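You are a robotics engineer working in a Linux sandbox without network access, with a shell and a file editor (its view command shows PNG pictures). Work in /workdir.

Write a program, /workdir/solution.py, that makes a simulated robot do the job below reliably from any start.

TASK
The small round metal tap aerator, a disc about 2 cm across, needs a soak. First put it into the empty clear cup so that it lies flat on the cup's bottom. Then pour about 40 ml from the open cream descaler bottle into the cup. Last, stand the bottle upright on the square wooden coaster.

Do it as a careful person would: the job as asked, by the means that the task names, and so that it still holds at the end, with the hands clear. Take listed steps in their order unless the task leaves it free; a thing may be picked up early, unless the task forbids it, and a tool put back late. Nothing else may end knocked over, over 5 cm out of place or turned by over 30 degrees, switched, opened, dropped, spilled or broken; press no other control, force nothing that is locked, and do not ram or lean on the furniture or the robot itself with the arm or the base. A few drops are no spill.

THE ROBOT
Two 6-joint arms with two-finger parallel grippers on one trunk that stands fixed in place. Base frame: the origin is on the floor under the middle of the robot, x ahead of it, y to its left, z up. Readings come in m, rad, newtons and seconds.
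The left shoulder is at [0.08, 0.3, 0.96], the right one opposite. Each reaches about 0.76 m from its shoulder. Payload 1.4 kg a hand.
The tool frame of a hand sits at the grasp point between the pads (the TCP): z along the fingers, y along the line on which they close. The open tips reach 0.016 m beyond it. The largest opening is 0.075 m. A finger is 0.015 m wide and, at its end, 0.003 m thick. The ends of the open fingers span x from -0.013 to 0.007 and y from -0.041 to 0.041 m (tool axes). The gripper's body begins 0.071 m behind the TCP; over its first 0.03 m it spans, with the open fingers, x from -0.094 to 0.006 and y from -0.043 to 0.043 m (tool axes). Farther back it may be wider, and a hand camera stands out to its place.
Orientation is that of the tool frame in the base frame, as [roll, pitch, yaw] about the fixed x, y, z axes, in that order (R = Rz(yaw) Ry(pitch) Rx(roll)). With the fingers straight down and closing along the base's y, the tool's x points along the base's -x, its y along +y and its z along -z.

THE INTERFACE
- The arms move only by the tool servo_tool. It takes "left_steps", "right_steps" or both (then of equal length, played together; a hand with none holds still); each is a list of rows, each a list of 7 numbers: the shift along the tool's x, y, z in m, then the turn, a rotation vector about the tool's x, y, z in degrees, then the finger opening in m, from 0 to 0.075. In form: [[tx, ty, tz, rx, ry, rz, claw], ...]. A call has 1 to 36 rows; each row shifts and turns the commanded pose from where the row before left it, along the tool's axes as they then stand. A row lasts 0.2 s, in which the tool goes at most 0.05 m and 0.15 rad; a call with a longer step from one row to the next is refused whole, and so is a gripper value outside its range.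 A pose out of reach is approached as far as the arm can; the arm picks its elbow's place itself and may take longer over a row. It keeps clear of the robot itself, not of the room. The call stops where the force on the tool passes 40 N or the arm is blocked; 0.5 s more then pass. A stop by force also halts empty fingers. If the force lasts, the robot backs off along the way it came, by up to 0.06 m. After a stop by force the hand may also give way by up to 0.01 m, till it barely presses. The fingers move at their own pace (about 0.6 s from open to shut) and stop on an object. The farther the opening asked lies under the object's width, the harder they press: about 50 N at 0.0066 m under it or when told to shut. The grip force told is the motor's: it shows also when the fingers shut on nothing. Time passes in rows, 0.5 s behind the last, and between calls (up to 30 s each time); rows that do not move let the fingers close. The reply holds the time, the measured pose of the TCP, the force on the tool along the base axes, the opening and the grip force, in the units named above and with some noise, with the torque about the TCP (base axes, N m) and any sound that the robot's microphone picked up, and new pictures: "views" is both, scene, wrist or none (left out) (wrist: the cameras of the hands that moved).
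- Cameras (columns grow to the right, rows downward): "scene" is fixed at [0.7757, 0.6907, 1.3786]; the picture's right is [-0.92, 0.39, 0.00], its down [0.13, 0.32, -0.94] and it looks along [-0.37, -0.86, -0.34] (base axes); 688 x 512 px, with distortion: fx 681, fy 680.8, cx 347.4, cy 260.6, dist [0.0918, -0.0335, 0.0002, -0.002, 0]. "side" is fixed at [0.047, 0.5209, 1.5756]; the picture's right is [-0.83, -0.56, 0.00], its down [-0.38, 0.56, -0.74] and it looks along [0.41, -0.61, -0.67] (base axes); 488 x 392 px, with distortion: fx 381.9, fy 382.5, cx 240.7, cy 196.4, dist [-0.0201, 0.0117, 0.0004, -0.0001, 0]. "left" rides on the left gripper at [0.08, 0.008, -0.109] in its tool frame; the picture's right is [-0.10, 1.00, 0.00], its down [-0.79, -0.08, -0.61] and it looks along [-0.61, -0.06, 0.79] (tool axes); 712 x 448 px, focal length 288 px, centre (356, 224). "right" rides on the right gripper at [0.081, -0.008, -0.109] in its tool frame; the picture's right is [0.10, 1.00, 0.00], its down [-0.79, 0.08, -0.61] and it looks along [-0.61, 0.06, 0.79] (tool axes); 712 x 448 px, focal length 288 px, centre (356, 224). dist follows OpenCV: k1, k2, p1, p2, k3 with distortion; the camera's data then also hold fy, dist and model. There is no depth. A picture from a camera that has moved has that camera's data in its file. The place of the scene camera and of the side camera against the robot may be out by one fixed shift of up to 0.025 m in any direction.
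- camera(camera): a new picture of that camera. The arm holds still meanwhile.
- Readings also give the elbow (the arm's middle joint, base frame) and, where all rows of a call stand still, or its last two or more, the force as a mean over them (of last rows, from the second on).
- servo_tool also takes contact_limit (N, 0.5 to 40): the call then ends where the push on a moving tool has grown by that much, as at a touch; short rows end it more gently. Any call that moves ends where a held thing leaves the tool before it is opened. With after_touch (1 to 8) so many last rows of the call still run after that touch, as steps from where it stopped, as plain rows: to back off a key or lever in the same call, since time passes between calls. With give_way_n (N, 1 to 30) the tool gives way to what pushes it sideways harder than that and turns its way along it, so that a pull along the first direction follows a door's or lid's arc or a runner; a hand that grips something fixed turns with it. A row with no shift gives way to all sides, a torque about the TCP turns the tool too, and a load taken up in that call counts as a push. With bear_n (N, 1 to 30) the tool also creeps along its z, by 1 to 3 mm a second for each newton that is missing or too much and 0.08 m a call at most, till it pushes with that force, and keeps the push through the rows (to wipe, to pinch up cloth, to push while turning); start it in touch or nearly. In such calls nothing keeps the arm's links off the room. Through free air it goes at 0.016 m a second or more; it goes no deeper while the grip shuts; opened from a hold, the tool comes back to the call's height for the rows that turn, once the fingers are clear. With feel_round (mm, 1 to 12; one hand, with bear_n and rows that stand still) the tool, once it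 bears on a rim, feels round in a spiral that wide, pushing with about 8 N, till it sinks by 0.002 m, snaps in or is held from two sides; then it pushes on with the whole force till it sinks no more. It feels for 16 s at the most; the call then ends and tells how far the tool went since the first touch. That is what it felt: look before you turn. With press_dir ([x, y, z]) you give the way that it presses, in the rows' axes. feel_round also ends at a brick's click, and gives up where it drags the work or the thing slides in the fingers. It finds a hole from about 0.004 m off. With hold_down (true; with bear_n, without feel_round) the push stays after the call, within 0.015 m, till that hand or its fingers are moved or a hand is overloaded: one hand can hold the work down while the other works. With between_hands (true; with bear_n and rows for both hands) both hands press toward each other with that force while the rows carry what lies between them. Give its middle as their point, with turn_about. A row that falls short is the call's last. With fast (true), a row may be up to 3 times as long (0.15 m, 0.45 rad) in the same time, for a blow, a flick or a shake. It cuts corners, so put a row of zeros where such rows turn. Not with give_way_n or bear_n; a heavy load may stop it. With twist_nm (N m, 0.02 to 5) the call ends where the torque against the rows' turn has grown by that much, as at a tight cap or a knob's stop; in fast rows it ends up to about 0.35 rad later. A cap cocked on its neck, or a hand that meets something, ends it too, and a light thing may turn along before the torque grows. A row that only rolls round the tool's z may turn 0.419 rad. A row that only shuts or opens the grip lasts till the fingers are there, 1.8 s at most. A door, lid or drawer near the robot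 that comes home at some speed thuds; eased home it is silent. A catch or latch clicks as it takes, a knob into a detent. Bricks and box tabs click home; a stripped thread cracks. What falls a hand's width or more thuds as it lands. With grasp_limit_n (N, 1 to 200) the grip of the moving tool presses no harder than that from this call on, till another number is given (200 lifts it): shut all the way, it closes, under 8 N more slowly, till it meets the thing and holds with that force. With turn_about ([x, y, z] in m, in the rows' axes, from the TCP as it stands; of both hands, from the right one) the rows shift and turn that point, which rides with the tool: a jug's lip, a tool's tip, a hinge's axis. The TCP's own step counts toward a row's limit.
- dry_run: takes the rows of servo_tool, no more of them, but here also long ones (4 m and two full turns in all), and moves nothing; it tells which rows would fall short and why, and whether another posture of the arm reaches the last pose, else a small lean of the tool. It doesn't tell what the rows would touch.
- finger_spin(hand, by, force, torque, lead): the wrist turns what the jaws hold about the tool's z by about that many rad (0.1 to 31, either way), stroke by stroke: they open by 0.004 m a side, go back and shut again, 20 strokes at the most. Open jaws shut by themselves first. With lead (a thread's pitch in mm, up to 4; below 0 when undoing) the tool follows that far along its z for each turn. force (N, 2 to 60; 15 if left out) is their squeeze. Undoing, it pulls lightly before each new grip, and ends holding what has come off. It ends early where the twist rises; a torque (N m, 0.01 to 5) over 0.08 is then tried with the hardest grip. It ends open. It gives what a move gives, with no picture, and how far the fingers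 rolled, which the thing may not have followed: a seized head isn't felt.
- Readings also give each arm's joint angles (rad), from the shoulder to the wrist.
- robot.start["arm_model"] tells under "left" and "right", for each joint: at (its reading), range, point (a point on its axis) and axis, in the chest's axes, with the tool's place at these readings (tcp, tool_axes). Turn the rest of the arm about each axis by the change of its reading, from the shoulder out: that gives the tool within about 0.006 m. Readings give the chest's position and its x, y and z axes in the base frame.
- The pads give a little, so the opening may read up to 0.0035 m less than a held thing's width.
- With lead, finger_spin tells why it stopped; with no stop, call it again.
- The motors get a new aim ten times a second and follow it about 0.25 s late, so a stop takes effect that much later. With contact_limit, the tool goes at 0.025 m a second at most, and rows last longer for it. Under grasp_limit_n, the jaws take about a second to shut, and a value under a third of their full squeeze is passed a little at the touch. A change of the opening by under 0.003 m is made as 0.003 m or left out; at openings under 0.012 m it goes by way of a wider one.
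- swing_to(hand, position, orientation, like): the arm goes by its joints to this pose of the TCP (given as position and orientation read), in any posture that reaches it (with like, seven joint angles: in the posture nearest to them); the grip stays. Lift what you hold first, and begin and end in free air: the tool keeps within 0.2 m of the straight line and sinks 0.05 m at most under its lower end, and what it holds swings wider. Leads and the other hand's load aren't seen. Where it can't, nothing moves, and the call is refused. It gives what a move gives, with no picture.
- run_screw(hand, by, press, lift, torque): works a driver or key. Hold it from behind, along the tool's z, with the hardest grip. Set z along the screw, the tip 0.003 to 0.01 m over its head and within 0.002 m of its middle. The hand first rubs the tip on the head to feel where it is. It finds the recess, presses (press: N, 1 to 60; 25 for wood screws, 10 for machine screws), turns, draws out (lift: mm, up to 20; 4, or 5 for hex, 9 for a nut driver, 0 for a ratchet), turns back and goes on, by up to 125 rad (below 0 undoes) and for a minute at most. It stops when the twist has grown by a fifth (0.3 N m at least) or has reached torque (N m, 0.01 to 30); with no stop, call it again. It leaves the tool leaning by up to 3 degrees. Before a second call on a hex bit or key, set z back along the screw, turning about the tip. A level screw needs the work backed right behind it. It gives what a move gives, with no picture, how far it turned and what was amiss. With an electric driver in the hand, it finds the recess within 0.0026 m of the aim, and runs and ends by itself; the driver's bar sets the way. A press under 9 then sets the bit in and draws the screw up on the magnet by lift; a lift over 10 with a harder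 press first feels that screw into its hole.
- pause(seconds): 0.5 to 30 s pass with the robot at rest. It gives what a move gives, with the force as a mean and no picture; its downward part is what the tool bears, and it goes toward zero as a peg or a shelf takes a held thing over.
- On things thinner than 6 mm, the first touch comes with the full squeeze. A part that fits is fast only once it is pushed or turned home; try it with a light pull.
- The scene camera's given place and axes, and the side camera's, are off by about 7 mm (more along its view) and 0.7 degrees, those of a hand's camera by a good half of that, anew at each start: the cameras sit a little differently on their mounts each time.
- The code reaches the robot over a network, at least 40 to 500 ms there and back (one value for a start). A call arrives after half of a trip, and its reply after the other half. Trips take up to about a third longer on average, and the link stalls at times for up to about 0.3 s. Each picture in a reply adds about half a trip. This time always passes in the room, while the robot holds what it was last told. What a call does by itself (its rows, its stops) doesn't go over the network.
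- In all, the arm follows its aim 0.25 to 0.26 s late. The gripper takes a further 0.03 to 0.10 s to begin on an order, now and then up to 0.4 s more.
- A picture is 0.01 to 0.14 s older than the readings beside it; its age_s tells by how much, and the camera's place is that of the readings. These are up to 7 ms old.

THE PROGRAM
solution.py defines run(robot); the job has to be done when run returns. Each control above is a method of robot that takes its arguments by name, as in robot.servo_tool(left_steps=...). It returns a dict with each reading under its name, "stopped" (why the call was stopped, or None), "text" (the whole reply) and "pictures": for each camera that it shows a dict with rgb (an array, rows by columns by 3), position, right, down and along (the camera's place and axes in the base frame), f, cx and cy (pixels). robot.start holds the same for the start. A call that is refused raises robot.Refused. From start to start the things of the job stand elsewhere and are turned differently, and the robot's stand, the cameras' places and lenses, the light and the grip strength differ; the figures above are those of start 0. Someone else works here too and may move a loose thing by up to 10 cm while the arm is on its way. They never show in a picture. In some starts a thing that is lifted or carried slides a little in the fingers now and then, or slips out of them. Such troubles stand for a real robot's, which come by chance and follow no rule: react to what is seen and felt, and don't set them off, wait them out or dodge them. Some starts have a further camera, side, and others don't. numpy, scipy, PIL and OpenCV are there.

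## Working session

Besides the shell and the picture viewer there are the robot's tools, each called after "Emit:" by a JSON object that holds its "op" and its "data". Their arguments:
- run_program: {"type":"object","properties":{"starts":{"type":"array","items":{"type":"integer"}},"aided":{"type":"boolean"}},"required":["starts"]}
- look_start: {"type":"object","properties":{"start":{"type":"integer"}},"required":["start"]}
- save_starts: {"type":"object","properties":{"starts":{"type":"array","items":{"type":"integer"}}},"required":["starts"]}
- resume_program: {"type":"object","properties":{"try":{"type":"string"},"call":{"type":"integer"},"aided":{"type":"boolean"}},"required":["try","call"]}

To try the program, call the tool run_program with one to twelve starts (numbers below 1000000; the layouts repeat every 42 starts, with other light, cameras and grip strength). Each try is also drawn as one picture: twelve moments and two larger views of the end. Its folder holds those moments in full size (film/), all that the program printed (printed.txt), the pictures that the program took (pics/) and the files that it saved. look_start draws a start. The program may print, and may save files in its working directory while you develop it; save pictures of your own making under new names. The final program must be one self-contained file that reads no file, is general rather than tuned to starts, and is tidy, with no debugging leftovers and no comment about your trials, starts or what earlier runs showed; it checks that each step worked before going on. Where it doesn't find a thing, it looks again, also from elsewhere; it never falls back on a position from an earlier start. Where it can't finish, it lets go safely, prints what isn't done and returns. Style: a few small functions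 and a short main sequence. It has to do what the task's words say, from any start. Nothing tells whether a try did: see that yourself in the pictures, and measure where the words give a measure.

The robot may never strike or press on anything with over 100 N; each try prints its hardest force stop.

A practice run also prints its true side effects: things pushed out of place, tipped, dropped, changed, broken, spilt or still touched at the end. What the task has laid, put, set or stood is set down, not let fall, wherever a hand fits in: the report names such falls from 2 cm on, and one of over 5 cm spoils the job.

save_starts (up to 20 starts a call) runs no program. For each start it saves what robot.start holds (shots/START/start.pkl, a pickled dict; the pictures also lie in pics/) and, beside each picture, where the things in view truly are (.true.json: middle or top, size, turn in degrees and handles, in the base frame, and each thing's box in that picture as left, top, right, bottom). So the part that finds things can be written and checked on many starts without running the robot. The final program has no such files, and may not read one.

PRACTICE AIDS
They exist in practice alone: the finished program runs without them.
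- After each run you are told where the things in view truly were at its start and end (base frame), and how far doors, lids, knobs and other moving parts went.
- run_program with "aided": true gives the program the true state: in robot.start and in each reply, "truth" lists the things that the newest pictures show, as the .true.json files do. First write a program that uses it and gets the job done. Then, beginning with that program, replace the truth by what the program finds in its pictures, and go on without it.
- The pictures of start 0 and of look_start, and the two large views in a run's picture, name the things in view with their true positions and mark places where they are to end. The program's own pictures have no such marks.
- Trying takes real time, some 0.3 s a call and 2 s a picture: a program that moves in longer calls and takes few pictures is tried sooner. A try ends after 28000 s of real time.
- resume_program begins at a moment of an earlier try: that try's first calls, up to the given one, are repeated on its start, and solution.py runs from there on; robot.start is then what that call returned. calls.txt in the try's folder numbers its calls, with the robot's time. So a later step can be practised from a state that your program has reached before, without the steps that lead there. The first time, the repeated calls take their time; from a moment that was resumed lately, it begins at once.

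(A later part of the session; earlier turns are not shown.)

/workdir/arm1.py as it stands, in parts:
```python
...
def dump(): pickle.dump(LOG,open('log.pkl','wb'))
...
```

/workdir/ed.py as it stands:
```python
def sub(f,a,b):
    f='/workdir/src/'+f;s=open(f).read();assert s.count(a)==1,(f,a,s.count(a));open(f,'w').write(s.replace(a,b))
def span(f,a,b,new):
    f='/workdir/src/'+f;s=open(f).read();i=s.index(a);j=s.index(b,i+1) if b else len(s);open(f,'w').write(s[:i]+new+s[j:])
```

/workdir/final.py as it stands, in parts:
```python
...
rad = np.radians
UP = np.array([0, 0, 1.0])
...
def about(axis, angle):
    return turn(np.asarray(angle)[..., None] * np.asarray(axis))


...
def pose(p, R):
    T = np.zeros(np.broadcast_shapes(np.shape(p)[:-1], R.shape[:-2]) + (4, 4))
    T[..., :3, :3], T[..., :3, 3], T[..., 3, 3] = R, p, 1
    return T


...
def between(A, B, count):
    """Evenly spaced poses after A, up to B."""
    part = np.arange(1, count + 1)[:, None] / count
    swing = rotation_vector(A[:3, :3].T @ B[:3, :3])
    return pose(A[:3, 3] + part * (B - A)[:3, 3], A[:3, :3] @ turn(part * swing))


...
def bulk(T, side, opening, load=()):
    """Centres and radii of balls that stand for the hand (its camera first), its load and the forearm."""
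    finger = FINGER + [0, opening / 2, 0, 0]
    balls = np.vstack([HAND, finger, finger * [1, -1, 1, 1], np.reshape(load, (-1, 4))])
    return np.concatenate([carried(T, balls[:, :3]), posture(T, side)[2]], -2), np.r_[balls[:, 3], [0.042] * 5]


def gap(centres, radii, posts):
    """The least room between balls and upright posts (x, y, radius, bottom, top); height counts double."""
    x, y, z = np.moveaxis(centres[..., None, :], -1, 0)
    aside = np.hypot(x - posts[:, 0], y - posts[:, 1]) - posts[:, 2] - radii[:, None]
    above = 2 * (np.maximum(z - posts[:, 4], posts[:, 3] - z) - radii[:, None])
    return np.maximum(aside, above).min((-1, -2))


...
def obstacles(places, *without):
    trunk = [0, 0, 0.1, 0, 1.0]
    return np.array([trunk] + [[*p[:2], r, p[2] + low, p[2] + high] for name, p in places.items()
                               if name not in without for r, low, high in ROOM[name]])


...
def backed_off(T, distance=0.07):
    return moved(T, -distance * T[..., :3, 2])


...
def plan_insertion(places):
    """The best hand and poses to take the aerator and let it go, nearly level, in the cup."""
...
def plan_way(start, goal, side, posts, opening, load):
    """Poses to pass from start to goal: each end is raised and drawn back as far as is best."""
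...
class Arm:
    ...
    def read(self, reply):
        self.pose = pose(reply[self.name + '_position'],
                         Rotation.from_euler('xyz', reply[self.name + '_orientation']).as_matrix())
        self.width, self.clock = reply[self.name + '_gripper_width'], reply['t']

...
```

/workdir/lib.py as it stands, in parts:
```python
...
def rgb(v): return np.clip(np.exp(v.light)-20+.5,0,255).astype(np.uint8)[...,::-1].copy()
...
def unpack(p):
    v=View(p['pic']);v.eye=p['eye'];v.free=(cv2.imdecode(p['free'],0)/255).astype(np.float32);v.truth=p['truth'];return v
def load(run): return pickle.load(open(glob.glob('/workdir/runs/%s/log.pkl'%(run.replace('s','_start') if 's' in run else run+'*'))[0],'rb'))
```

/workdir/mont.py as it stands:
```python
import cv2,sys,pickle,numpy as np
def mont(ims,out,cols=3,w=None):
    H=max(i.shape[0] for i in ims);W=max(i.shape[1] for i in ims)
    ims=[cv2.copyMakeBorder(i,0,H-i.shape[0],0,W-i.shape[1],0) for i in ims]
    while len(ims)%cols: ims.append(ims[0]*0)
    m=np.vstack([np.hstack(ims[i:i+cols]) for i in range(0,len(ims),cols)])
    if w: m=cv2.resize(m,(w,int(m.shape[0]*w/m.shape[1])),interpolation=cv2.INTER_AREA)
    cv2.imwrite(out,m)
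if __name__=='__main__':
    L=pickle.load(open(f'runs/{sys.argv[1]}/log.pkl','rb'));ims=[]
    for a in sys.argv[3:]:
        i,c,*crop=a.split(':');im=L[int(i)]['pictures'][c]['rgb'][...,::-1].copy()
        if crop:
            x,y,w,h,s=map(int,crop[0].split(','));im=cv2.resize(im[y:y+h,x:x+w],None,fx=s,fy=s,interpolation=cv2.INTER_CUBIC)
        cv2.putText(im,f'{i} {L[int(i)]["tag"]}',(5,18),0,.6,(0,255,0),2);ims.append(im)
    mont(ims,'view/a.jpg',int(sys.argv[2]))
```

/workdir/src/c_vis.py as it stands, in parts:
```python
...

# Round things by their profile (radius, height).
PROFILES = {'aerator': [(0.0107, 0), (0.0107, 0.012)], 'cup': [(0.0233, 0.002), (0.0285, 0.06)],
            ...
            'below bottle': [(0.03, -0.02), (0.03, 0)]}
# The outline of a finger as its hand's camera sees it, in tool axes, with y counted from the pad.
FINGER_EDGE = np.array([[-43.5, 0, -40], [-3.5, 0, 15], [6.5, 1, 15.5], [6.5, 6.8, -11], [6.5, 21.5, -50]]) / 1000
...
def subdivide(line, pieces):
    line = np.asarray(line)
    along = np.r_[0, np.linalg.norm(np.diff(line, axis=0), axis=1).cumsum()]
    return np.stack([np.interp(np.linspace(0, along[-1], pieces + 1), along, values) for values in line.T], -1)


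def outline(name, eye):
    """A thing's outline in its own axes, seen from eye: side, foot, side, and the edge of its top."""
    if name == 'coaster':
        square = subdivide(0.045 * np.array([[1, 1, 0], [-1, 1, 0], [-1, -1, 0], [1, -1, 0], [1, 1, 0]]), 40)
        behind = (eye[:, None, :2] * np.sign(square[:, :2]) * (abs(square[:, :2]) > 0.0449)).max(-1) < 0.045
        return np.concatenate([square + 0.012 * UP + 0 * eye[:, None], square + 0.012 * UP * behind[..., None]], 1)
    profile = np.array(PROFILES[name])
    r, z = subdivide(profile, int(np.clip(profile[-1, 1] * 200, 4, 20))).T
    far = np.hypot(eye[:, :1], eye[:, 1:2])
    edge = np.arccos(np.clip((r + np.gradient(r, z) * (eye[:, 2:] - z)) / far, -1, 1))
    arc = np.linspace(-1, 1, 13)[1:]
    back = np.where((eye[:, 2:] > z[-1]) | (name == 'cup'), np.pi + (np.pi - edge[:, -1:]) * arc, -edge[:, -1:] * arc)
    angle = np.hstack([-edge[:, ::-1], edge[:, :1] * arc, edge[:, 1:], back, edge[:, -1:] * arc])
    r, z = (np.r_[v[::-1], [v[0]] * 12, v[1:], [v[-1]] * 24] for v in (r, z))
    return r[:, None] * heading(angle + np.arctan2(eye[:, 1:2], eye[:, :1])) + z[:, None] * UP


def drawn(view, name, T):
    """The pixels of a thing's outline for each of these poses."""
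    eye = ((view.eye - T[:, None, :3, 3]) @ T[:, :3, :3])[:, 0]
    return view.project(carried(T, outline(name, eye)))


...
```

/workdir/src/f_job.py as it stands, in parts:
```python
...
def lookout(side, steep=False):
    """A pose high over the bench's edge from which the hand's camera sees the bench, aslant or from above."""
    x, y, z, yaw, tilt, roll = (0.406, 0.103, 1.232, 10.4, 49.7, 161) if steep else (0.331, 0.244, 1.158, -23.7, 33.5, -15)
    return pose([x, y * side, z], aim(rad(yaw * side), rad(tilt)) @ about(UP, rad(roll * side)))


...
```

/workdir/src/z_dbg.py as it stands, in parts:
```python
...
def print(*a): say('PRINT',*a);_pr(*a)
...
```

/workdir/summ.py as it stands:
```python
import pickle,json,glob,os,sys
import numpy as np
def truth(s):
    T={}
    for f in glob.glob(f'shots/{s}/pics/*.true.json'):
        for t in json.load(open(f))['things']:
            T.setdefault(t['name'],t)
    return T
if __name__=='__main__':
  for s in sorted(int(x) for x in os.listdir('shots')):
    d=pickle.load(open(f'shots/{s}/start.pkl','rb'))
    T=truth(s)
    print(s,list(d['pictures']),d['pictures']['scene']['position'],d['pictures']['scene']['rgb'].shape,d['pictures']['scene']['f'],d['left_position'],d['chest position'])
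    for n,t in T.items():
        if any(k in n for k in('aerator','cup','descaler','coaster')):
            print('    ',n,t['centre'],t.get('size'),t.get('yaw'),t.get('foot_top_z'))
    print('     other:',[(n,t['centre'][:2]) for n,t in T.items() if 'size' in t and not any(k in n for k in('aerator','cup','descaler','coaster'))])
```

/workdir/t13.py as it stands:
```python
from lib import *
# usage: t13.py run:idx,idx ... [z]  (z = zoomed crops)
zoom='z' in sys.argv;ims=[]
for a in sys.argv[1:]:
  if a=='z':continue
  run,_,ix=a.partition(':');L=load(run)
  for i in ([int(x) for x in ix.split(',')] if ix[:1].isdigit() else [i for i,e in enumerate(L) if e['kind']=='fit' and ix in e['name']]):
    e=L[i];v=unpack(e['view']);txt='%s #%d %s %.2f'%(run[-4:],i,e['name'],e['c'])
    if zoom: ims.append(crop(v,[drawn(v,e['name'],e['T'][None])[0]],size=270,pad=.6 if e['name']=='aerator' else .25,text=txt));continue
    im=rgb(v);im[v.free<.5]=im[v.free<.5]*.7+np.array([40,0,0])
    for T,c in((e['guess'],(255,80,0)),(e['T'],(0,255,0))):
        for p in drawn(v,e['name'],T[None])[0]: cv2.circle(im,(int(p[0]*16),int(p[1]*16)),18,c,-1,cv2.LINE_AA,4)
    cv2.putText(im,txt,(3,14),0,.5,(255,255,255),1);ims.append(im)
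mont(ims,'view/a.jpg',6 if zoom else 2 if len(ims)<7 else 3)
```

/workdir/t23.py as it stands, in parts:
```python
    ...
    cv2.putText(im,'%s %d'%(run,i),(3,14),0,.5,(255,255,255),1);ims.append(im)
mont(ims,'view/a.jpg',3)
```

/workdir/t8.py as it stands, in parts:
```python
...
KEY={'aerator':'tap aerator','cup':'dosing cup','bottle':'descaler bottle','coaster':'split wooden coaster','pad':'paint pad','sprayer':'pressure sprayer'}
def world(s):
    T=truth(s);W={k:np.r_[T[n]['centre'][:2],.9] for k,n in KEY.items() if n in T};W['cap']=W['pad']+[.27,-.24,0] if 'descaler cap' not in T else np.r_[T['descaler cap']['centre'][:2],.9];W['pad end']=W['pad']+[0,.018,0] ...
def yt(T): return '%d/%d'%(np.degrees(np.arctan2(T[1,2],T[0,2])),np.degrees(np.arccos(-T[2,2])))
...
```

Emit:
{"op": "run_program", "data": {"starts": [8,4], "aided": true}}

```text
start 8: the program ran to its end; ended at 850 s after 842 calls; force stops 0; side effects: none; picture: runs/015_start8/film.png
truly, at the start (base frame, m): tap aerator middle [0.483, 0.219, 0.906], turned -79.0 degrees; dosing cup middle [0.707, 0.155, 0.93], turned -4.0 degrees; descaler bottle middle [0.708, -0.057, 0.965], turned 55.0 degrees; split wooden coaster middle [0.532, -0.006, 0.906], turned 30.0 degrees; paint pad middle [0.53, 0.312, 0.927], turned -90.0 degrees; touch-up paint tray middle [0.53, 0.46, 0.91], turned -90.0 degrees; pressure sprayer middle [0.63, -0.309, 1.006], turned -90.0 degrees; right tool drawer middle [0.636, -0.23, 0.761], slid to 0.0 (shut 0.0, open 0.336); left tool drawer middle [0.636, 0.43, 0.761], slid to 0.0 (shut 0.0, open 0.336); sprayer vent key middle [0.676, -0.308, 1.056], slid to -0.0 (shut 0.0, open 0.003); sprayer thumb trigger middle [0.63, -0.37, 1.105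], slid to -0.0 (shut 0.0, open 0.003); sprayer pump handle middle [0.63, -0.308, 1.141], slid to -0.0 (shut 0.0, open 0.09); trimmer battery middle [0.58, 0.6, 0.932], turned -90.0 degrees; glue gun middle [0.769, 0.35, 0.915], turned -90.0 degrees; glue gun trigger middle [0.772, 0.367, 0.915], slid to -0.0 (shut 0.0, open 0.014); soap bar middle [0.219, -0.686, 0.973], turned 179.0 degrees
truly, at the end (base frame, m): tap aerator middle [0.59, 0.154, 0.91], turned -94.0 degrees; dosing cup middle [0.707, 0.155, 0.93], turned -4.0 degrees; descaler bottle middle [0.708, -0.057, 0.965], turned 55.0 degrees; split wooden coaster middle [0.532, -0.006, 0.906], turned 30.0 degrees; paint pad middle [0.53, 0.312, 0.927], turned -90.0 degrees; glue gun switch middle [0.722, 0.362, 0.935], turned to -0.0 degrees (shut 0.0, open 40.0); glue gun middle [0.769, 0.35, 0.915], turned -90.0 degrees; glue gun trigger middle [0.772, 0.367, 0.915], slid to -0.0 (shut 0.0, open 0.014); sprayer pump handle middle [0.63, -0.308, 1.141], slid to -0.0 (shut 0.0, open 0.09); touch-up paint tray middle [0.53, 0.46, 0.91], turned -90.0 degrees; lantern middle [0.87, 0.15, 0.966], turned 0.0 degrees; descaler cap middle [0.8, -0.03, 0.91], turned 0.0 degrees; sprayer thumb trigger middle [0.63, -0.37, 1.105], slid to -0.0 (shut 0.0, open 0.003); lantern switch middle [0.887, 0.102, 0.928], turned to 0.0 degrees (shut 0.0, open 40.0); pressure sprayer middle [0.63, -0.309, 1.006], turned -90.0 degrees; left tool drawer middle [0.636, 0.43, 0.761], slid to 0.0 (shut 0.0, open 0.336)
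truly, parts that move: right tool drawer slides from 0 (shut) to 336 (open) mm: 0 at the start, 0 to 0 on the way, 0 at the end; left tool drawer slides from 0 (shut) to 336 (open) mm: 0 at the start, 0 to 0 on the way, 0 at the end; sprayer vent key slides from 0 (shut) to 3 (open) mm: -0 at the start, -0 to -0 on the way, -0 at the end; sprayer thumb trigger slides from 0 (shut) to 3 (open) mm: -0 at the start, -0 to -0 on the way, -0 at the end; sprayer pump handle slides from 0 (shut) to 90 (open) mm: -0 at the start, -0 to -0 on the way, -0 at the end; glue gun trigger slides from 0 (shut) to 14 (open) mm: -0 at the start, -0 to -0 on the way, -0 at the end; glue gun switch turns from 0 (shut) to 40 (open) degrees: -0 at the start, -0 to -0 on the way, -0 at the end; lantern switch turns from 0 (shut) to 40 (open) degrees: 0 at the start, 0 to 0 on the way, 0 at the end

start 4: the program ran to its end; ended at 378 s after 319 calls; force stops 0; side effects: none; picture: runs/015_start4/film.png
truly, at the start (base frame, m): tap aerator middle [0.66, 0.209, 0.906], turned 84.0 degrees; dosing cup middle [0.464, 0.113, 0.93], turned 163.0 degrees; descaler bottle middle [0.736, -0.042, 0.965], turned -152.0 degrees; split wooden coaster middle [0.475, -0.072, 0.906], turned 142.0 degrees; paint pad middle [0.48, 0.316, 0.927], turned -90.0 degrees; dish soap bottle flip lid middle [0.184, -0.532, 0.776], turned to -0.0 degrees (shut 0.0, open 150.0); soap bar middle [0.169, -0.536, 0.973], turned 179.0 degrees; pressure sprayer middle [0.58, -0.305, 1.006], turned -90.0 degrees; soap bar middle [0.166, -0.536, 1.0], turned -177.0 degrees; dish soap bottle flip lid middle [0.185, -0.586, 0.776], turned to -0.0 degrees (shut 0.0, open 150.0); soap bar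 middle [0.168, -0.606, 0.973], turned 177.0 degrees; dish soap bottle middle [0.184, -0.533, 0.666], turned 179.0 degrees; soap bar middle [0.167, -0.606, 1.0], turned 179.0 degrees; touch-up paint tray middle [0.48, 0.61, 0.91], turned -90.0 degrees; sprayer vent key middle [0.626, -0.304, 1.056], slid to -0.0 (shut 0.0, open 0.003); toothpaste tube middle [0.046, -0.527, 1.03], turned -179.0 degrees
truly, at the end (base frame, m): tap aerator middle [0.604, 0.071, 0.91], turned 80.0 degrees; dosing cup middle [0.46, 0.108, 0.93], turned 168.0 degrees; descaler bottle middle [0.736, -0.042, 0.965], turned -152.0 degrees; split wooden coaster middle [0.475, -0.072, 0.906], turned 142.0 degrees; descaler cap middle [0.75, 0.12, 0.91], turned 0.0 degrees; sprayer pump handle middle [0.58, -0.304, 1.141], slid to -0.0 (shut 0.0, open 0.09); paint pad middle [0.48, 0.316, 0.927], turned -90.0 degrees; right tool drawer middle [0.586, -0.08, 0.761], slid to 0.0 (shut 0.0, open 0.336); sprayer thumb trigger middle [0.58, -0.366, 1.105], slid to -0.0 (shut 0.0, open 0.003); rechargeable battery middle [0.85, 0.18, 0.925], turned 0.0 degrees; pressure sprayer middle [0.58, -0.305, 1.006], turned -90.0 degrees; rechargeable battery middle [0.85, 0.22, 0.925], turned 0.0 degrees; sprayer vent key middle [0.626, -0.304, 1.056], slid to -0.0 (shut 0.0, open 0.003); lantern switch middle [0.837, 0.252, 0.928], turned to 0.0 degrees (shut 0.0, open 40.0); pipe coupling middle [0.884, -0.024, 1.01], turned -90.0 degrees; lantern middle [0.82, 0.3, 0.966], turned 0.0 degrees
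truly, parts that move: dish soap bottle flip lid turns from 0 (shut) to 150 (open) degrees: -0 at the start, -0 to -0 on the way, -0 at the end; dish soap bottle flip lid turns from 0 (shut) to 150 (open) degrees: -0 at the start, -0 to -0 on the way, -0 at the end; sprayer vent key slides from 0 (shut) to 3 (open) mm: -0 at the start, -0 to -0 on the way, -0 at the end; sprayer pump handle slides from 0 (shut) to 90 (open) mm: -0 at the start, -0 to -0 on the way, -0 at the end; sprayer thumb trigger slides from 0 (shut) to 3 (open) mm: -0 at the start, -0 to -0 on the way, -0 at the end; glue gun switch turns from 0 (shut) to 40 (open) degrees: -0 at the start, -0 to -0 on the way, -0 at the end; glue gun trigger slides from 0 (shut) to 14 (open) mm: -0 at the start, -0 to -0 on the way, -0 at the end; lantern switch turns from 0 (shut) to 40 (open) degrees: 0 at the start, 0 to 0 on the way, 0 at the end
```

```bash
cd /workdir; grep -h -E "DROP|swept|unreach|Trace|Error|PRINT" runs/015_start8/out.txt runs/015_start4/out.txt | cut -c11-120
```

```text
DROP 0.052 0 true 0.961 2 -> 0 [ -1.   0. -55.] -123.0
DROP 0.052 8 true 0.963 4 -> 0 [ 15.  -4. -57.] -124.0
DROP 0.052 14 true 0.963 11 -> 0 [ -2.   0. -57.] -124.0
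DROP 0.052 -8 true 0.963 11 -> 0 [  1.   0. -57.] -125.0
DROP 0.03 8 true 0.941 6 -> 0 [  0.   1. -35.] -125.0
DROP 0.052 0 true 0.961 2 -> 0 [  1.   0. -55.] -125.0
DROP 0.052 8 true 0.959 5 -> 0 [  2.  -1. -53.] -126.0
DROP 0.052 14 true 0.958 11 -> 0 [ -2.   1. -52.] -125.0
DROP 0.052 -8 true 0.962 10 -> 0 [  2.   0. -56.] -125.0
DROP 0.03 8 true 0.937 5 -> 0 [  6.  -2. -31.] -125.0
DROP 0.052 0 true 0.957 2 -> 0 [  0.   0. -51.] -125.0
DROP 0.052 8 true 0.962 5 -> 0 [ -2.   1. -56.] -124.0
DROP 0.052 14 true 0.962 11 -> 90 [-10.   0. -52.] -106.0
swept 0 [0.582, 0.146, 0.906]
DROP 0.052 -8 true 0.962 10 -> 0 [ -8.   3. -56.] -145.0
DROP 0.03 8 true 0.94 6 -> 0 [  7.  -5. -34.] -148.0
DROP 0.052 0 true 0.959 2 -> 0 [  1.  -1. -53.] -148.0
DROP 0.052 8 true 0.962 5 -> 0 [  0.   0. -56.] -148.0
DROP 0.052 14 true 0.955 11 -> 0 [  5.  -1. -49.] -147.0
DROP 0.052 -8 true 0.957 10 -> 0 [ -3.   1. -51.] -150.0
DROP 0.03 8 true 0.94 5 -> 0 [  0.   0. -34.] -147.0
DROP 0.052 0 true 0.963 2 -> 0 [  0.   0. -57.] -148.0
DROP 0.052 8 true 0.963 5 -> 0 [ 16.  -3. -57.] -149.0
DROP 0.052 14 true 0.955 11 -> 0 [  0.   2. -49.] -134.0
DROP 0.052 -8 true 0.963 10 -> 0 [-10.   1. -57.] -131.0
DROP 0.03 8 true 0.94 6 -> 90 [ 15.  -2. -30.] -94.0
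swept 90 [0.594, 0.147, 0.91]
swept 90 [0.599, 0.166, 0.91]
swept 90 [0.59, 0.154, 0.91]
swept 90 [0.59, 0.154, 0.91]
DROP 0.052 0 true 0.962 3 -> 0 [  0.   2. -56.] 61.0
DROP 0.052 8 true 0.961 4 -> 0 [  0.   0. -55.] 97.0
DROP 0.052 14 true 0.963 11 -> 0 [  2.  -1. -57.] 133.0
DROP 0.052 -8 true 0.966 10 -> 0 [-13.   5. -60.] 164.0
DROP 0.03 8 true 0.94 5 -> 0 [  5.  -4. -34.] -151.0
DROP 0.052 0 true 0.963 3 -> 0 [  0.   0. -57.] -129.0
DROP 0.052 8 true 0.968 5 -> 0 [  0.   0. -62.] -93.0
DROP 0.052 14 true 0.963 11 -> 0 [  8.  -5. -57.] -59.0
DROP 0.052 -8 true 0.964 11 -> 90 [ 10.  -3. -54.] -106.0
swept 90 [0.61, 0.086, 0.91]
swept 90 [0.61, 0.086, 0.91]
swept 90 [0.604, 0.071, 0.91]
swept 90 [0.604, 0.071, 0.91]
```

```bash
cd /workdir; rm src/y_aid.py; cat t8.py; cat > t25.py <<'E'
from lib import *
from summ import truth
ims=[]
for s in range(32):
    T=truth(s);im=np.full((250,300,3),255,np.uint8)
    P=lambda p:(int(150-p[1]*380),int(250-(p[0]-.3)*420))
    for k,n in KEY.items():
        if n not in T: continue
        c=T[n]['centre'];r={'aerator':.011,'cup':.03,'bottle':.03,'coaster':.05,'pad':.03,'sprayer':.062,'cap':.02}[k]
        col={'aerator':(0,0,0),'cup':(255,120,0),'bottle':(0,160,0),'coaster':(0,120,200),'pad':(0,0,255),'sprayer':(150,150,150),'cap':(40,60,100)}[k]
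        if k=='pad': cv2.rectangle(im,P([c[0]-.025,c[1]-.04]),P([c[0]+.025,c[1]+.04]),col,2)
        else: cv2.circle(im,P(c),int(r*400),col,2 if k!='aerator' else -1)
    cv2.putText(im,str(s),(3,20),0,.7,(0,0,0),2);cv2.rectangle(im,(0,0),(299,249),(0,0,0),1);ims.append(cv2.resize(im,None,fx=.66,fy=.66,interpolation=cv2.INTER_AREA))
mont(ims,'view/a.jpg',8)
E
python3 t25.py
```

```text
import sys,time
exec(open('src/a_geo.py').read()+open('src/b_plan.py').read())
from summ import truth
KEY={'aerator':'tap aerator','cup':'dosing cup','bottle':'descaler bottle','coaster':'split wooden coaster','pad':'paint pad','sprayer':'pressure sprayer'}
def world(s):
    T=truth(s);W={k:np.r_[T[n]['centre'][:2],.9] for k,n in KEY.items() if n in T};W['cap']=W['pad']+[.27,-.24,0] if 'descaler cap' not in T else np.r_[T['descaler cap']['centre'][:2],.9];W['pad end']=W['pad']+[0,.018,0];W['pad']=W['pad']-[0,.018,0];return W
def yt(T): return '%d/%d'%(np.degrees(np.arctan2(T[1,2],T[0,2])),np.degrees(np.arccos(-T[2,2])))
if __name__=='__main__':
  for s in (map(int,sys.argv[1:]) if sys.argv[1:] else range(32)):
    W=world(s);o='%2d'%s;t0=time.time()
    for stages in([plan_insertion,plan_pouring],[plan_pouring]):
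        for k in range(3):
            p=stages[0](W)
            if p.risk<.8: break
            r=plan_relay(W,stages)
            if r is None: break
            o+=' [%.2f: %s by %d to %s %.2f]'%(p.risk,r[0],r[2].side,r[1][:2].round(2),r[2].risk);W[r[0]]=r[1]
        p=stages[0](W);o+=' %s %s %.2f %s %s'%(stages[0].__name__[5:8],'LR'[p.side<0],p.risk,yt(p.take),yt(p.put));W.pop('aerator',0)
    g=grip_on(pose(W.pop('bottle'),np.eye(3)),p.take);q,w=plan_watched_pour(W,p.side,g);o+=' pour %.2f %d %d'%(q.risk,np.degrees(q.yaw),np.degrees(q.swing))
    o+=' watch %.2f %s %.2f'%(w.risk,yt(w.put),np.linalg.norm((w.put@[.08,0,-.109,1])[:2]-W['cup'][:2]))
    o+=' coa %.2f'%holds(p.side,W['coaster']+.012*UP,BODY,obstacles(W,'bottle','coaster'))[1].min()
    c=plan_watch(W,p.side,'coaster',np.array([[0,0,0,0,0.]]),load_balls('bottle',g));o+=' look %.2f %s'%(c.risk,yt(c.put))
    print(o,'%.0fs'%(time.time()-t0),flush=True)
```

View /workdir/view/a.jpg

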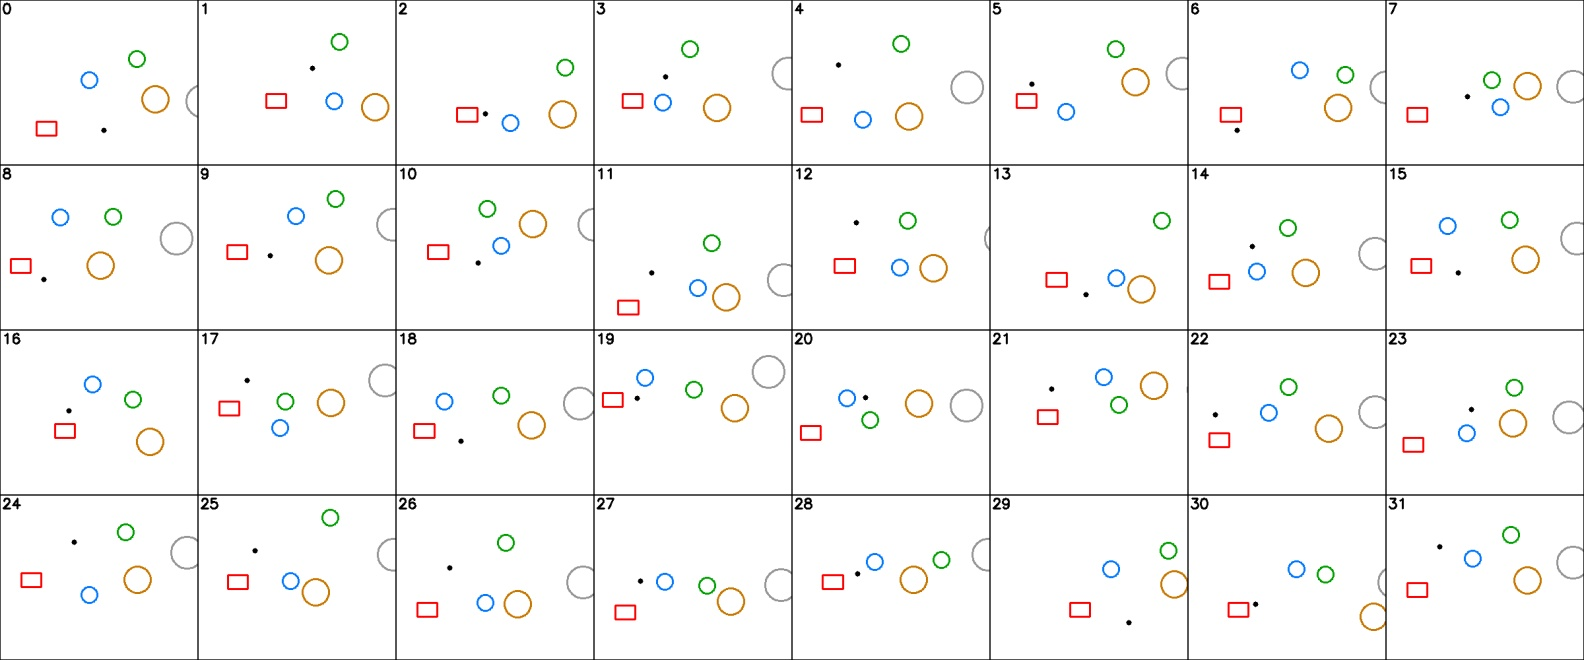

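```bash
cd /workdir; python3 - <<'E'
from lib import *
L=load('014s2')
for i,e in enumerate(L[:9]):
    t=e['truth'] if e['kind']=='survey' else e['view']['truth']
    print(i,e['kind'],t['cup']['centre'],t['aerator']['centre'],t['aerator']['tilt'],t['pad']['centre'])
E
python3 t13.py 014s2:1,2,3,5,6,7
```

```text
0 survey [0.452, -0.062, 0.93] [0.484, 0.037, 0.906] 0 [0.48, 0.111, 0.927]
1 fit [0.438, 0.012, 0.93] [0.484, 0.037, 0.906] 0 [0.48, 0.111, 0.927]
2 fit [0.439, 0.023, 0.93] [0.484, 0.037, 0.906] 0 [0.48, 0.111, 0.927]
3 fit [0.45, 0.034, 0.93] [0.487, 0.038, 0.906] 0 [0.48, 0.111, 0.927]
4 survey [0.437, 0.032, 0.93] [0.494, 0.037, 0.906] 0 [0.48, 0.111, 0.927]
5 fit [0.437, 0.032, 0.93] [0.494, 0.037, 0.906] 0 [0.48, 0.111, 0.927]
6 fit [0.46, 0.025, 0.93] [0.496, 0.037, 0.906] 0 [0.48, 0.111, 0.927]
7 fit [0.472, 0.016, 0.934] [0.501, 0.037, 0.906] 0 [0.48, 0.111, 0.927]
8 survey [0.472, 0.017, 0.93] [0.508, 0.046, 0.906] 0 [0.479, 0.114, 0.927]
```

View /workdir/view/a.jpg

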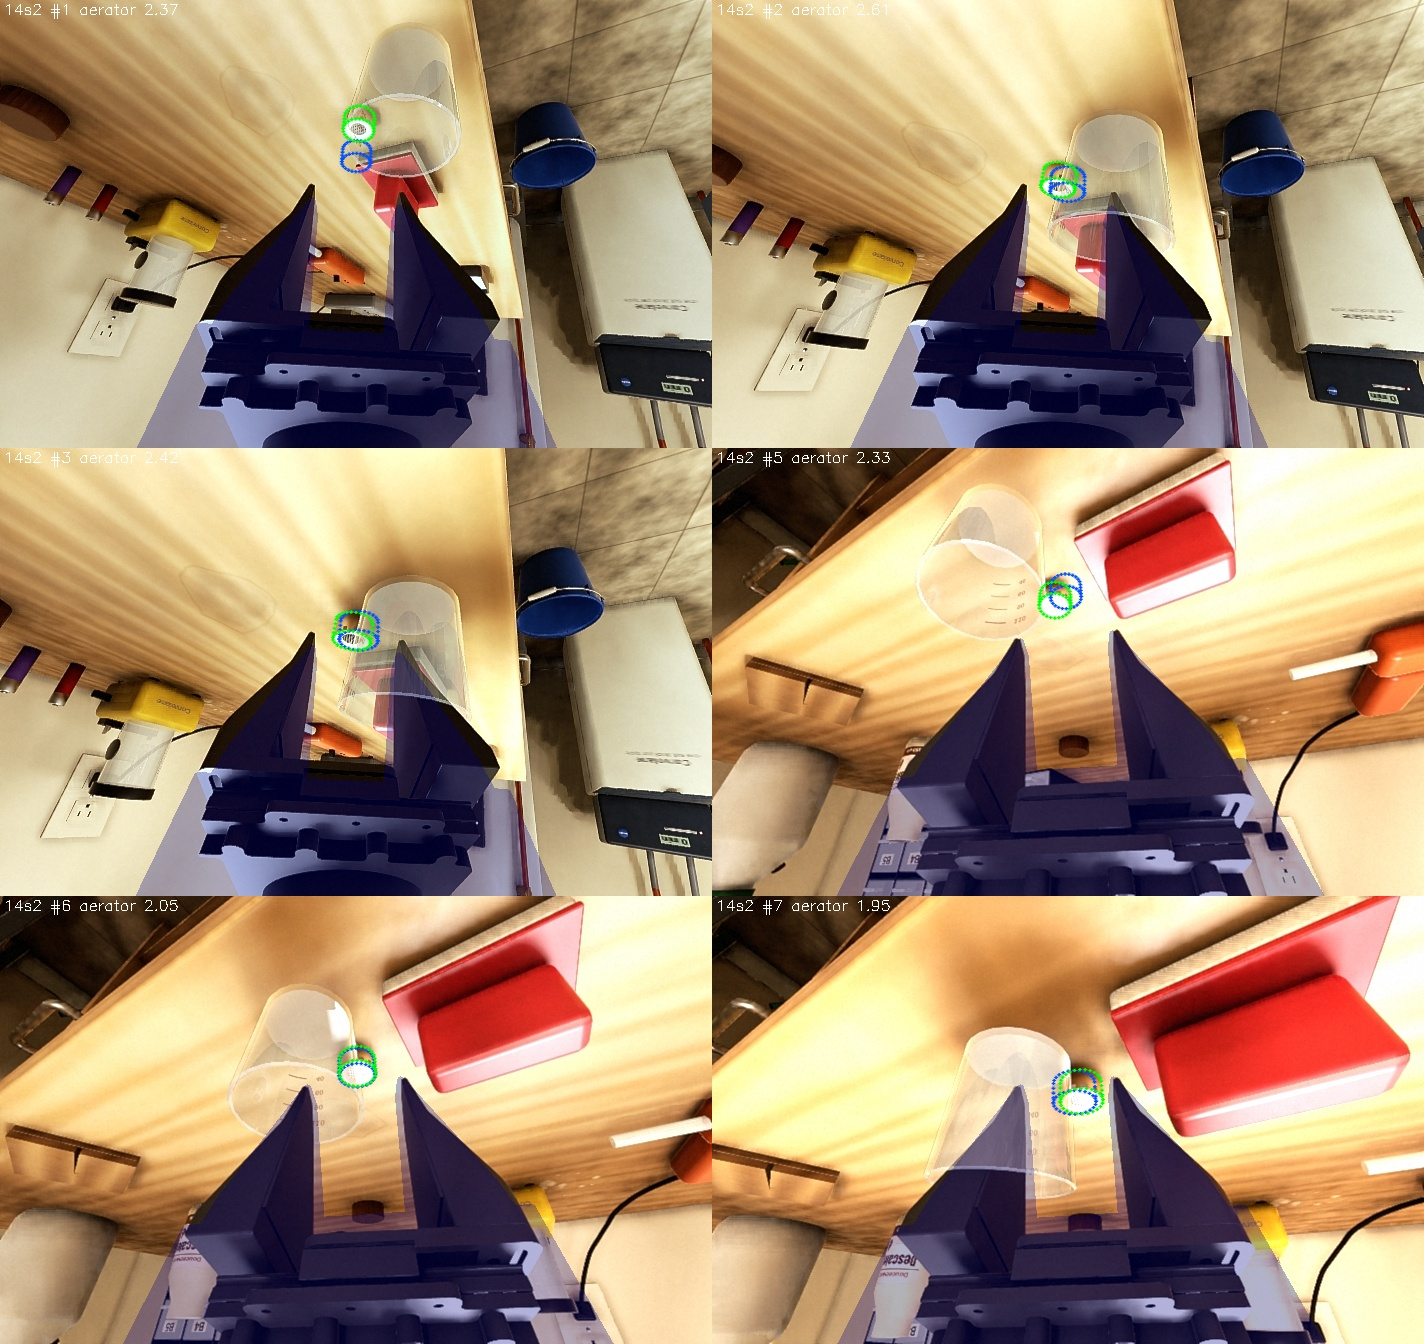

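```bash
cd /workdir; sed -n 11,16p runs/014_start2/calls.txt | cut -c1-300; python3 - <<'E'
from t8 import *
np.set_printoptions(suppress=True,precision=3)
exec(open('src/f_job.py').read().split('def get_ready')[0].split('def lookout')[1].join(['def lookout','']))
W=world(2);p=plan_insertion(W);g=backed_off(p.take);posts=obstacles(W)
way=plan_way(lookout(-1),g,-1,posts,.045,[])
prev=lookout(-1)
for T in way:
    for X in between(prev,T,4):
        c,r=bulk(X,-1,.045);print(X[:3,3],yt(X),gap(c,r,obstacles({'cup':W['cup']})).round(3),end=' | ')
    prev=T;print()
E
ls runs/014_start2/film
```

```text
11 17.3 s camera
12 17.9 s camera
13 21.5 s servo_tool
14 25.3 s servo_tool
15 25.6 s camera
16 27.4 s servo_tool
[ 0.331 -0.244  1.158] 23/33 0.297 | [ 0.331 -0.244  1.158] 23/33 0.297 | [ 0.331 -0.244  1.158] 23/33 0.297 | [ 0.331 -0.244  1.158] 23/33 0.297 | 
[ 0.336 -0.202  1.124] 30/31 0.264 | [ 0.341 -0.161  1.09 ] 38/29 0.231 | [ 0.346 -0.119  1.056] 45/27 0.164 | [ 0.351 -0.077  1.022] 53/25 0.097 | 
[ 0.379 -0.056  1.012] 53/25 0.077 | [ 0.407 -0.035  1.002] 53/25 0.057 | [ 0.434 -0.014  0.992] 53/25 0.037 | [0.462 0.008 0.982] 53/25 0.031 | 
00_0s.png
01_17s.png
02_36s.png
03_54s.png
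04_70s.png
05_89s.png
06_99s.png
07_123s.png
08_139s.png
09_162s.png
10_184s.png
11_198s.png
```

```bash
cd /workdir; python3 - <<'E'
from lib import *
for d in sorted(glob.glob('runs/01[2-5]*')):
    L=pickle.load(open(d+'/log.pkl','rb'));last={};o=[]
    for i,e in enumerate(L):
        t=e['truth'] if e['kind']=='survey' else e['view']['truth']
        for k in ('cup','coaster','pad','cap','sprayer','aerator','bottle'):
            if k in t:
                c=np.array(t[k]['centre'])
                if k in last and np.linalg.norm(c-last[k])>.015 and (k not in('aerator','bottle') or (abs(c[2]-last[k][2])<.001 and '015' not in d and e['kind']!='level')): o.append((i,k,(1e3*(c-last[k]))[:2].round().tolist()))
                last[k]=c
    print(d,len(L),o)
E
head -20 runs/013_start2/out.txt | cut -c1-150; cat runs/014_start2/printed.txt | head
```

```text
runs/012_start1 50 [(48, 'bottle', [-87.0, -92.0])]
runs/013_start1 48 []
runs/013_start11 0 []
runs/013_start13 49 []
runs/013_start2 4 []
runs/013_start3 45 [(42, 'bottle', [38.0, -177.0])]
runs/013_start4 9 []
runs/014_start11 0 []
runs/014_start16 16 [(4, 'aerator', [-5.0, -87.0])]
runs/014_start2 12 [(1, 'cup', [-14.0, 74.0]), (3, 'cup', [11.0, 11.0]), (6, 'cup', [23.0, -7.0]), (7, 'cup', [12.0, -9.0])]
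runs/014_start4 64 [(15, 'bottle', [29.0, -8.0])]
runs/014_start5 48 []
runs/014_start8 20 []
runs/015_start4 28 []
runs/015_start8 76 []
  6  10.8 camera_offset (0 calls) (array([ 0.8, -0.7, 10.8]), np.float32(2.49))
 10  16.0 camera_offset (0 calls) (array([  1.4,  -5.2, -14.4]), np.float32(2.21))
 12  16.0 prepare (0 calls) risk 0.65 side 1 take [0.482 0.044 0.919] -76/25 put [ 0.448 -0.059  0.966] -42/32
 13  20.2 set_fingers (1 calls) left 0.045 -> 0.0449
 14  24.0 travel (1 calls) left to [0.476 0.073 0.982] -76/25 err [ 0.5  2.  10.3]
 15  24.0 fit#1 aerator 1.46 moved [10.8  1.7  5.3] lean [-2.3  2.4] vs truth [10.8  1.7 11.3] tilt 0
 17  27.2 settle (2 calls) left err [-0.1  0.6 -2.9] bias [-0.3 -1.5 -1.8]
 18  27.2 fit#2 aerator 1.54 moved [-7.6 -3.1  6.2] lean [-2.7 -5.7] vs truth [ 3.1 -1.4 17.5] tilt 0
 28  40.6 touch_down (10 calls) left err [ -0.   -0.3 -11.9] bias [-0.2 -0.9 -4.9]
 29  40.6 fit#3 aerator 0.59 moved [-1.1 -0.3  0. ] lean [-2.   2.2] vs truth [ 2.  -1.7 17.5] tilt 0
 30  45.0 set_fingers (1 calls) left 0.000 -> 0.0185
 32  48.4 TEXT stopped in row 1 (left hand): the held thing left the tool; the commanded pose is now the measured one
 32  48.4 Traceback (most recent call last):
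  File "solution.py", line 904, in run
    try: _run(Spy(robot))
         ~~~~^^^^^^^^^^^^
  File "solution.py", line 829, in run
    put_aerator_in_cup(job)
    ~~~~~~~~~~~~~~~~~~^^^^^
  File "solution.py", line 744, in put_aerator_in_cup
Starting over from here: the fingers missed the aerator
Starting over from here: the fingers missed the aerator
Starting over from here: there is no clear way to do it
Starting over from here: there is no clear way to do it
Starting over from here: there is no clear way to do it
Starting over from here: there is no clear way to do it
Not done: put aerator in cup, pour descaler, stand bottle on coaster
```

```bash
cd /workdir; for d in runs/*; do echo -n "$(basename $d):$(ls $d/pics/*.png 2>/dev/null | wc -l) "; done; echo; ls runs/003*/pics | head -20; cat mont.py; python3 - <<'E'
from lib import *
L=load('014s5');e=L[0];ims=[]
for p in e['views']:
    v=unpack(p);im=rgb(v);ims.append(cv2.resize(im,(712,448)) if im.shape[:2]!=(448,712) else im)
mont(ims,'view/a.jpg',2)
E
```

```text
003_start0:25 004_start0:30 005_start0:44 006_start0:47 007_start11:12 007_start20:12 008_start0:9 009_start0:47 010_start16:22 011_start0:2 012_start1:59 013_start1:57 013_start11:4 013_start13:58 013_start2:13 013_start3:54 013_start4:18 014_start11:4 014_start16:50 014_start2:46 014_start4:88 014_start5:57 014_start8:54 015_start4:72 015_start8:170 
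000_left.json
000_left.png
000_right.json
000_right.png
000_scene.json
000_scene.png
000_side.json
000_side.png
017_left.json
017_left.png
017_scene.json
017_scene.png
018_left.json
018_left.png
018_scene.json
018_scene.png
019_left.json
019_left.png
019_scene.json
019_scene.png
import cv2,sys,pickle,numpy as np
def mont(ims,out,cols=3,w=None):
    H=max(i.shape[0] for i in ims);W=max(i.shape[1] for i in ims)
    ims=[cv2.copyMakeBorder(i,0,H-i.shape[0],0,W-i.shape[1],0) for i in ims]
    while len(ims)%cols: ims.append(ims[0]*0)
    m=np.vstack([np.hstack(ims[i:i+cols]) for i in range(0,len(ims),cols)])
    if w: m=cv2.resize(m,(w,int(m.shape[0]*w/m.shape[1])),interpolation=cv2.INTER_AREA)
    cv2.imwrite(out,m)
if __name__=='__main__':
    L=pickle.load(open(f'runs/{sys.argv[1]}/log.pkl','rb'));ims=[]
    for a in sys.argv[3:]:
        i,c,*crop=a.split(':');im=L[int(i)]['pictures'][c]['rgb'][...,::-1].copy()
        if crop:
            x,y,w,h,s=map(int,crop[0].split(','));im=cv2.resize(im[y:y+h,x:x+w],None,fx=s,fy=s,interpolation=cv2.INTER_CUBIC)
        cv2.putText(im,f'{i} {L[int(i)]["tag"]}',(5,18),0,.6,(0,255,0),2);ims.append(im)
    mont(ims,'view/a.jpg',int(sys.argv[2]))
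```

View /workdir/view/a.jpg

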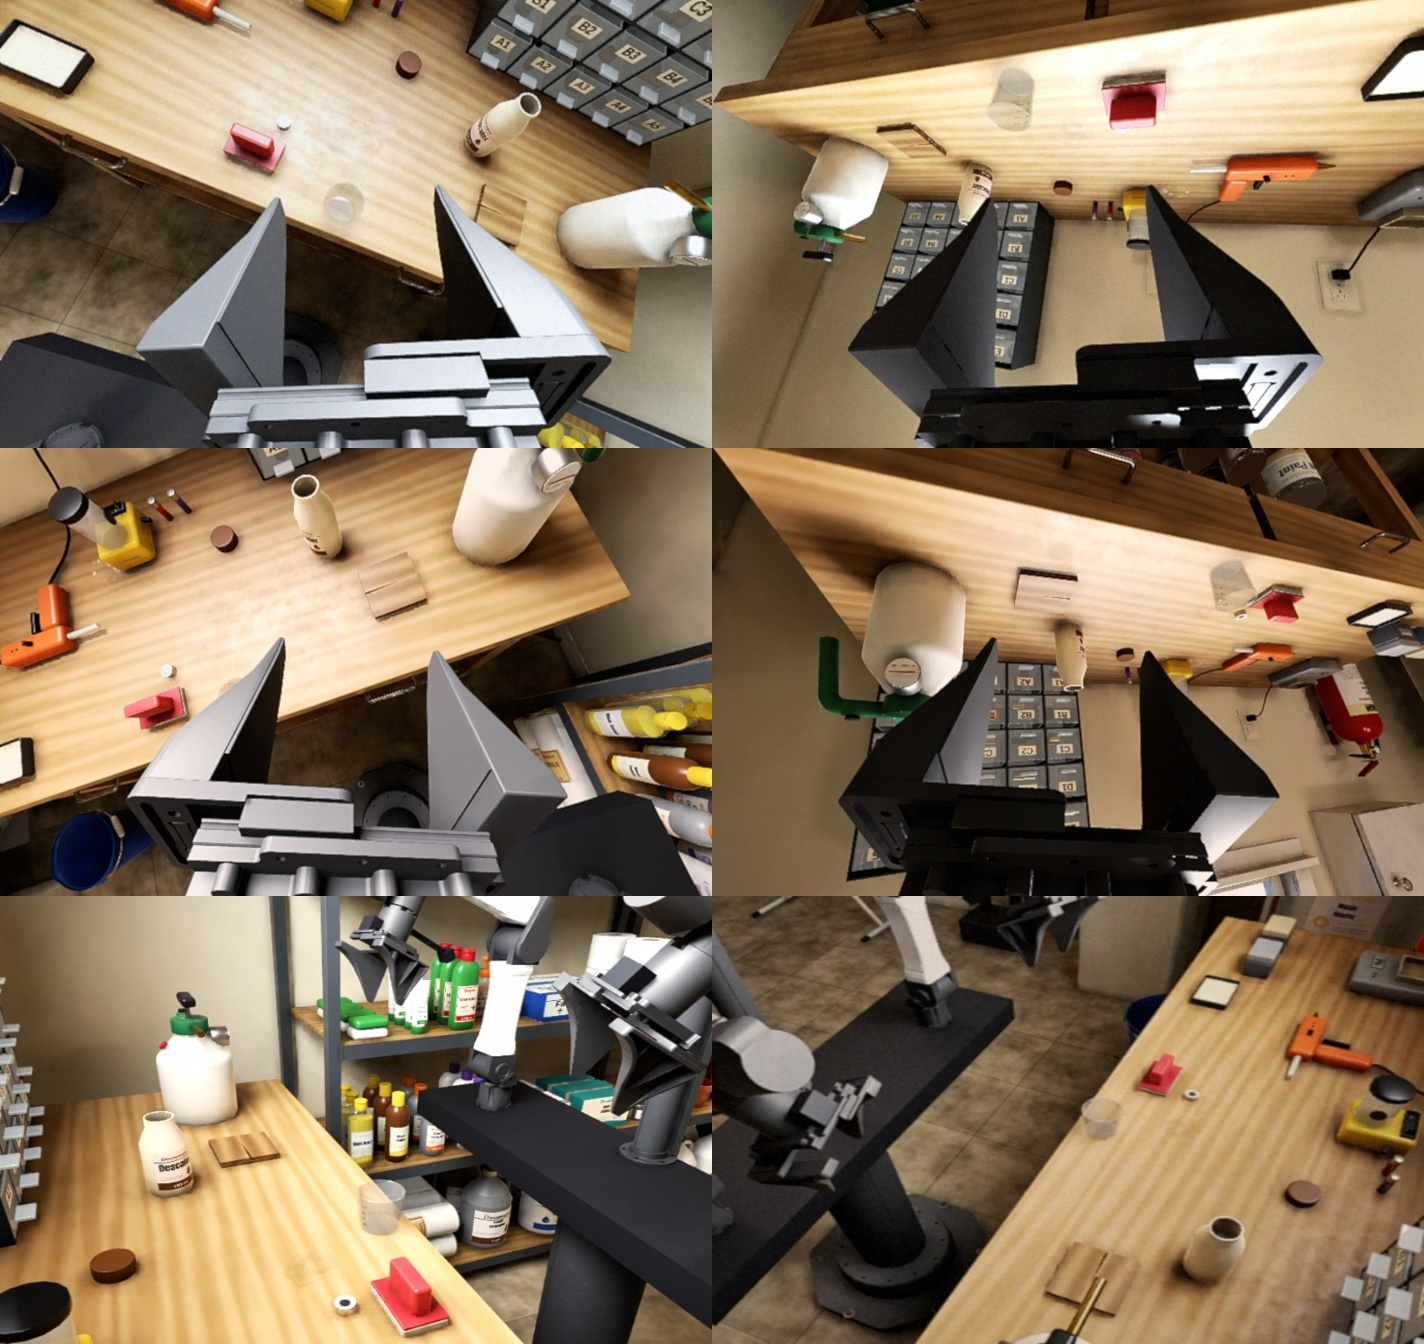

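```bash
cd /workdir; python3 - <<'E'
from summ import truth
T=truth(8)
for k in('paint pad','pressure sprayer','descaler cap','split wooden coaster','touch-up paint tray','glue gun'): print(T.get(k))
E
python3 - <<'E'
from ed import *
span('c_vis.py',"# Round things by their profile","# The outline of a finger",'''# Round things by their profile (radius, height), flat ones by their half length, half width and height.
PROFILES = {'aerator': [(0.0107, 0), (0.0107, 0.012)], 'cup': [(0.0233, 0.002), (0.0285, 0.06)],
            'bottle': [(0.026, 0), (0.03, 0.006), (0.03, 0.09), (0.018, 0.115), (0.018, 0.13)],
            'below bottle': [(0.03, -0.02), (0.03, 0)], 'cap': [(0.02, 0), (0.02, 0.02)],
            'sprayer': [(0.052, 0), (0.058, 0.012), (0.058, 0.13), (0.03, 0.17)]}
SLABS = {'coaster': (0.045, 0.045, 0.012), 'pad': (0.04, 0.025, 0.012)}
''')
span('c_vis.py',"    if name == 'coaster':\n        square","    profile = np.array",'''    if name in SLABS:
        rim = subdivide([[1, 1, 1], [-1, 1, 1], [-1, -1, 1], [1, -1, 1], [1, 1, 1]], 40)
        facing = (eye[:, None] / SLABS[name] * rim * (abs(rim) > 0.999))[..., :2].max(-1) > 1
        return np.concatenate([rim + 0 * eye[:, None], rim - UP * facing[..., None]], 1) * SLABS[name]
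''')
E
cat > t26.py <<'E'
from lib import *
# dataset of surveys
D=[]
for d in sorted(glob.glob('runs/0[1-9][0-9]*')):
    if not os.path.exists(d+'/log.pkl') or d<'runs/012': continue
    L=pickle.load(open(d+'/log.pkl','rb'));S=[e for e in L if e['kind']=='survey']
    if not S or d[5:8] in('012','015'): continue
    for j,e in enumerate(S[:1]+S[-1:]*(len(S)>1)):
        D.append((d[5:].replace('_start','s')+'ab'[j],e))
pickle.dump(D,open('surveys.pkl','wb'));print([n for n,_ in D])
ims=[]
for n,e in D[:40:3]:
  for k in (0,4):
    v=unpack(e['views'][k]);im=rgb(v)
    for name,t in e['truth'].items():
        T=pose(np.r_[t['centre'][:2],.9],about(UP,rad(t['yaw'])))
        for p in drawn(v,name,T[None])[0]: cv2.circle(im,(int(p[0]*16),int(p[1]*16)),18,(255,0,0),-1,cv2.LINE_AA,4)
    ims.append(cv2.resize(im,(534,336)))
mont(ims[:9],'view/a.jpg',3)
E
python3 t26.py
```

```text
{'name': 'paint pad', 'centre': [0.53, 0.312, 0.927], 'size': [0.08, 0.05, 0.055], 'yaw': -90.0, 'tilt': 0, 'foot_top_z': [0.9, 0.955], 'box': [210, 176, 234, 206]}
{'name': 'pressure sprayer', 'centre': [0.63, -0.309, 1.006], 'size': [0.234, 0.124, 0.212], 'yaw': -90.0, 'tilt': 0, 'foot_top_z': [0.9, 1.112], 'box': [332, 275, 403, 378]}
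None
{'name': 'split wooden coaster', 'centre': [0.532, -0.006, 0.906], 'size': [0.09, 0.09, 0.012], 'yaw': 30.0, 'tilt': 0, 'foot_top_z': [0.9, 0.912], 'box': [238, 257, 290, 301]}
{'name': 'touch-up paint tray', 'centre': [0.53, 0.46, 0.91], 'size': [0.1, 0.07, 0.02], 'yaw': -90.0, 'tilt': 0, 'foot_top_z': [0.9, 0.92], 'box': [200, 162, 222, 176]}
{'name': 'glue gun', 'centre': [0.769, 0.35, 0.915], 'size': [0.22, 0.133, 0.03], 'yaw': -90.0, 'tilt': 0, 'foot_top_z': [0.9, 0.93], 'handles': [[0.795, 0.326, 0.915]], 'box': [262, 146, 317, 193]}
['013s1a', '013s13a', '013s2a', '013s3a', '013s4a', '014s16a', '014s16b', '014s2a', '014s2b', '014s4a', '014s4b', '014s5a', '014s8a', '014s8b']
```

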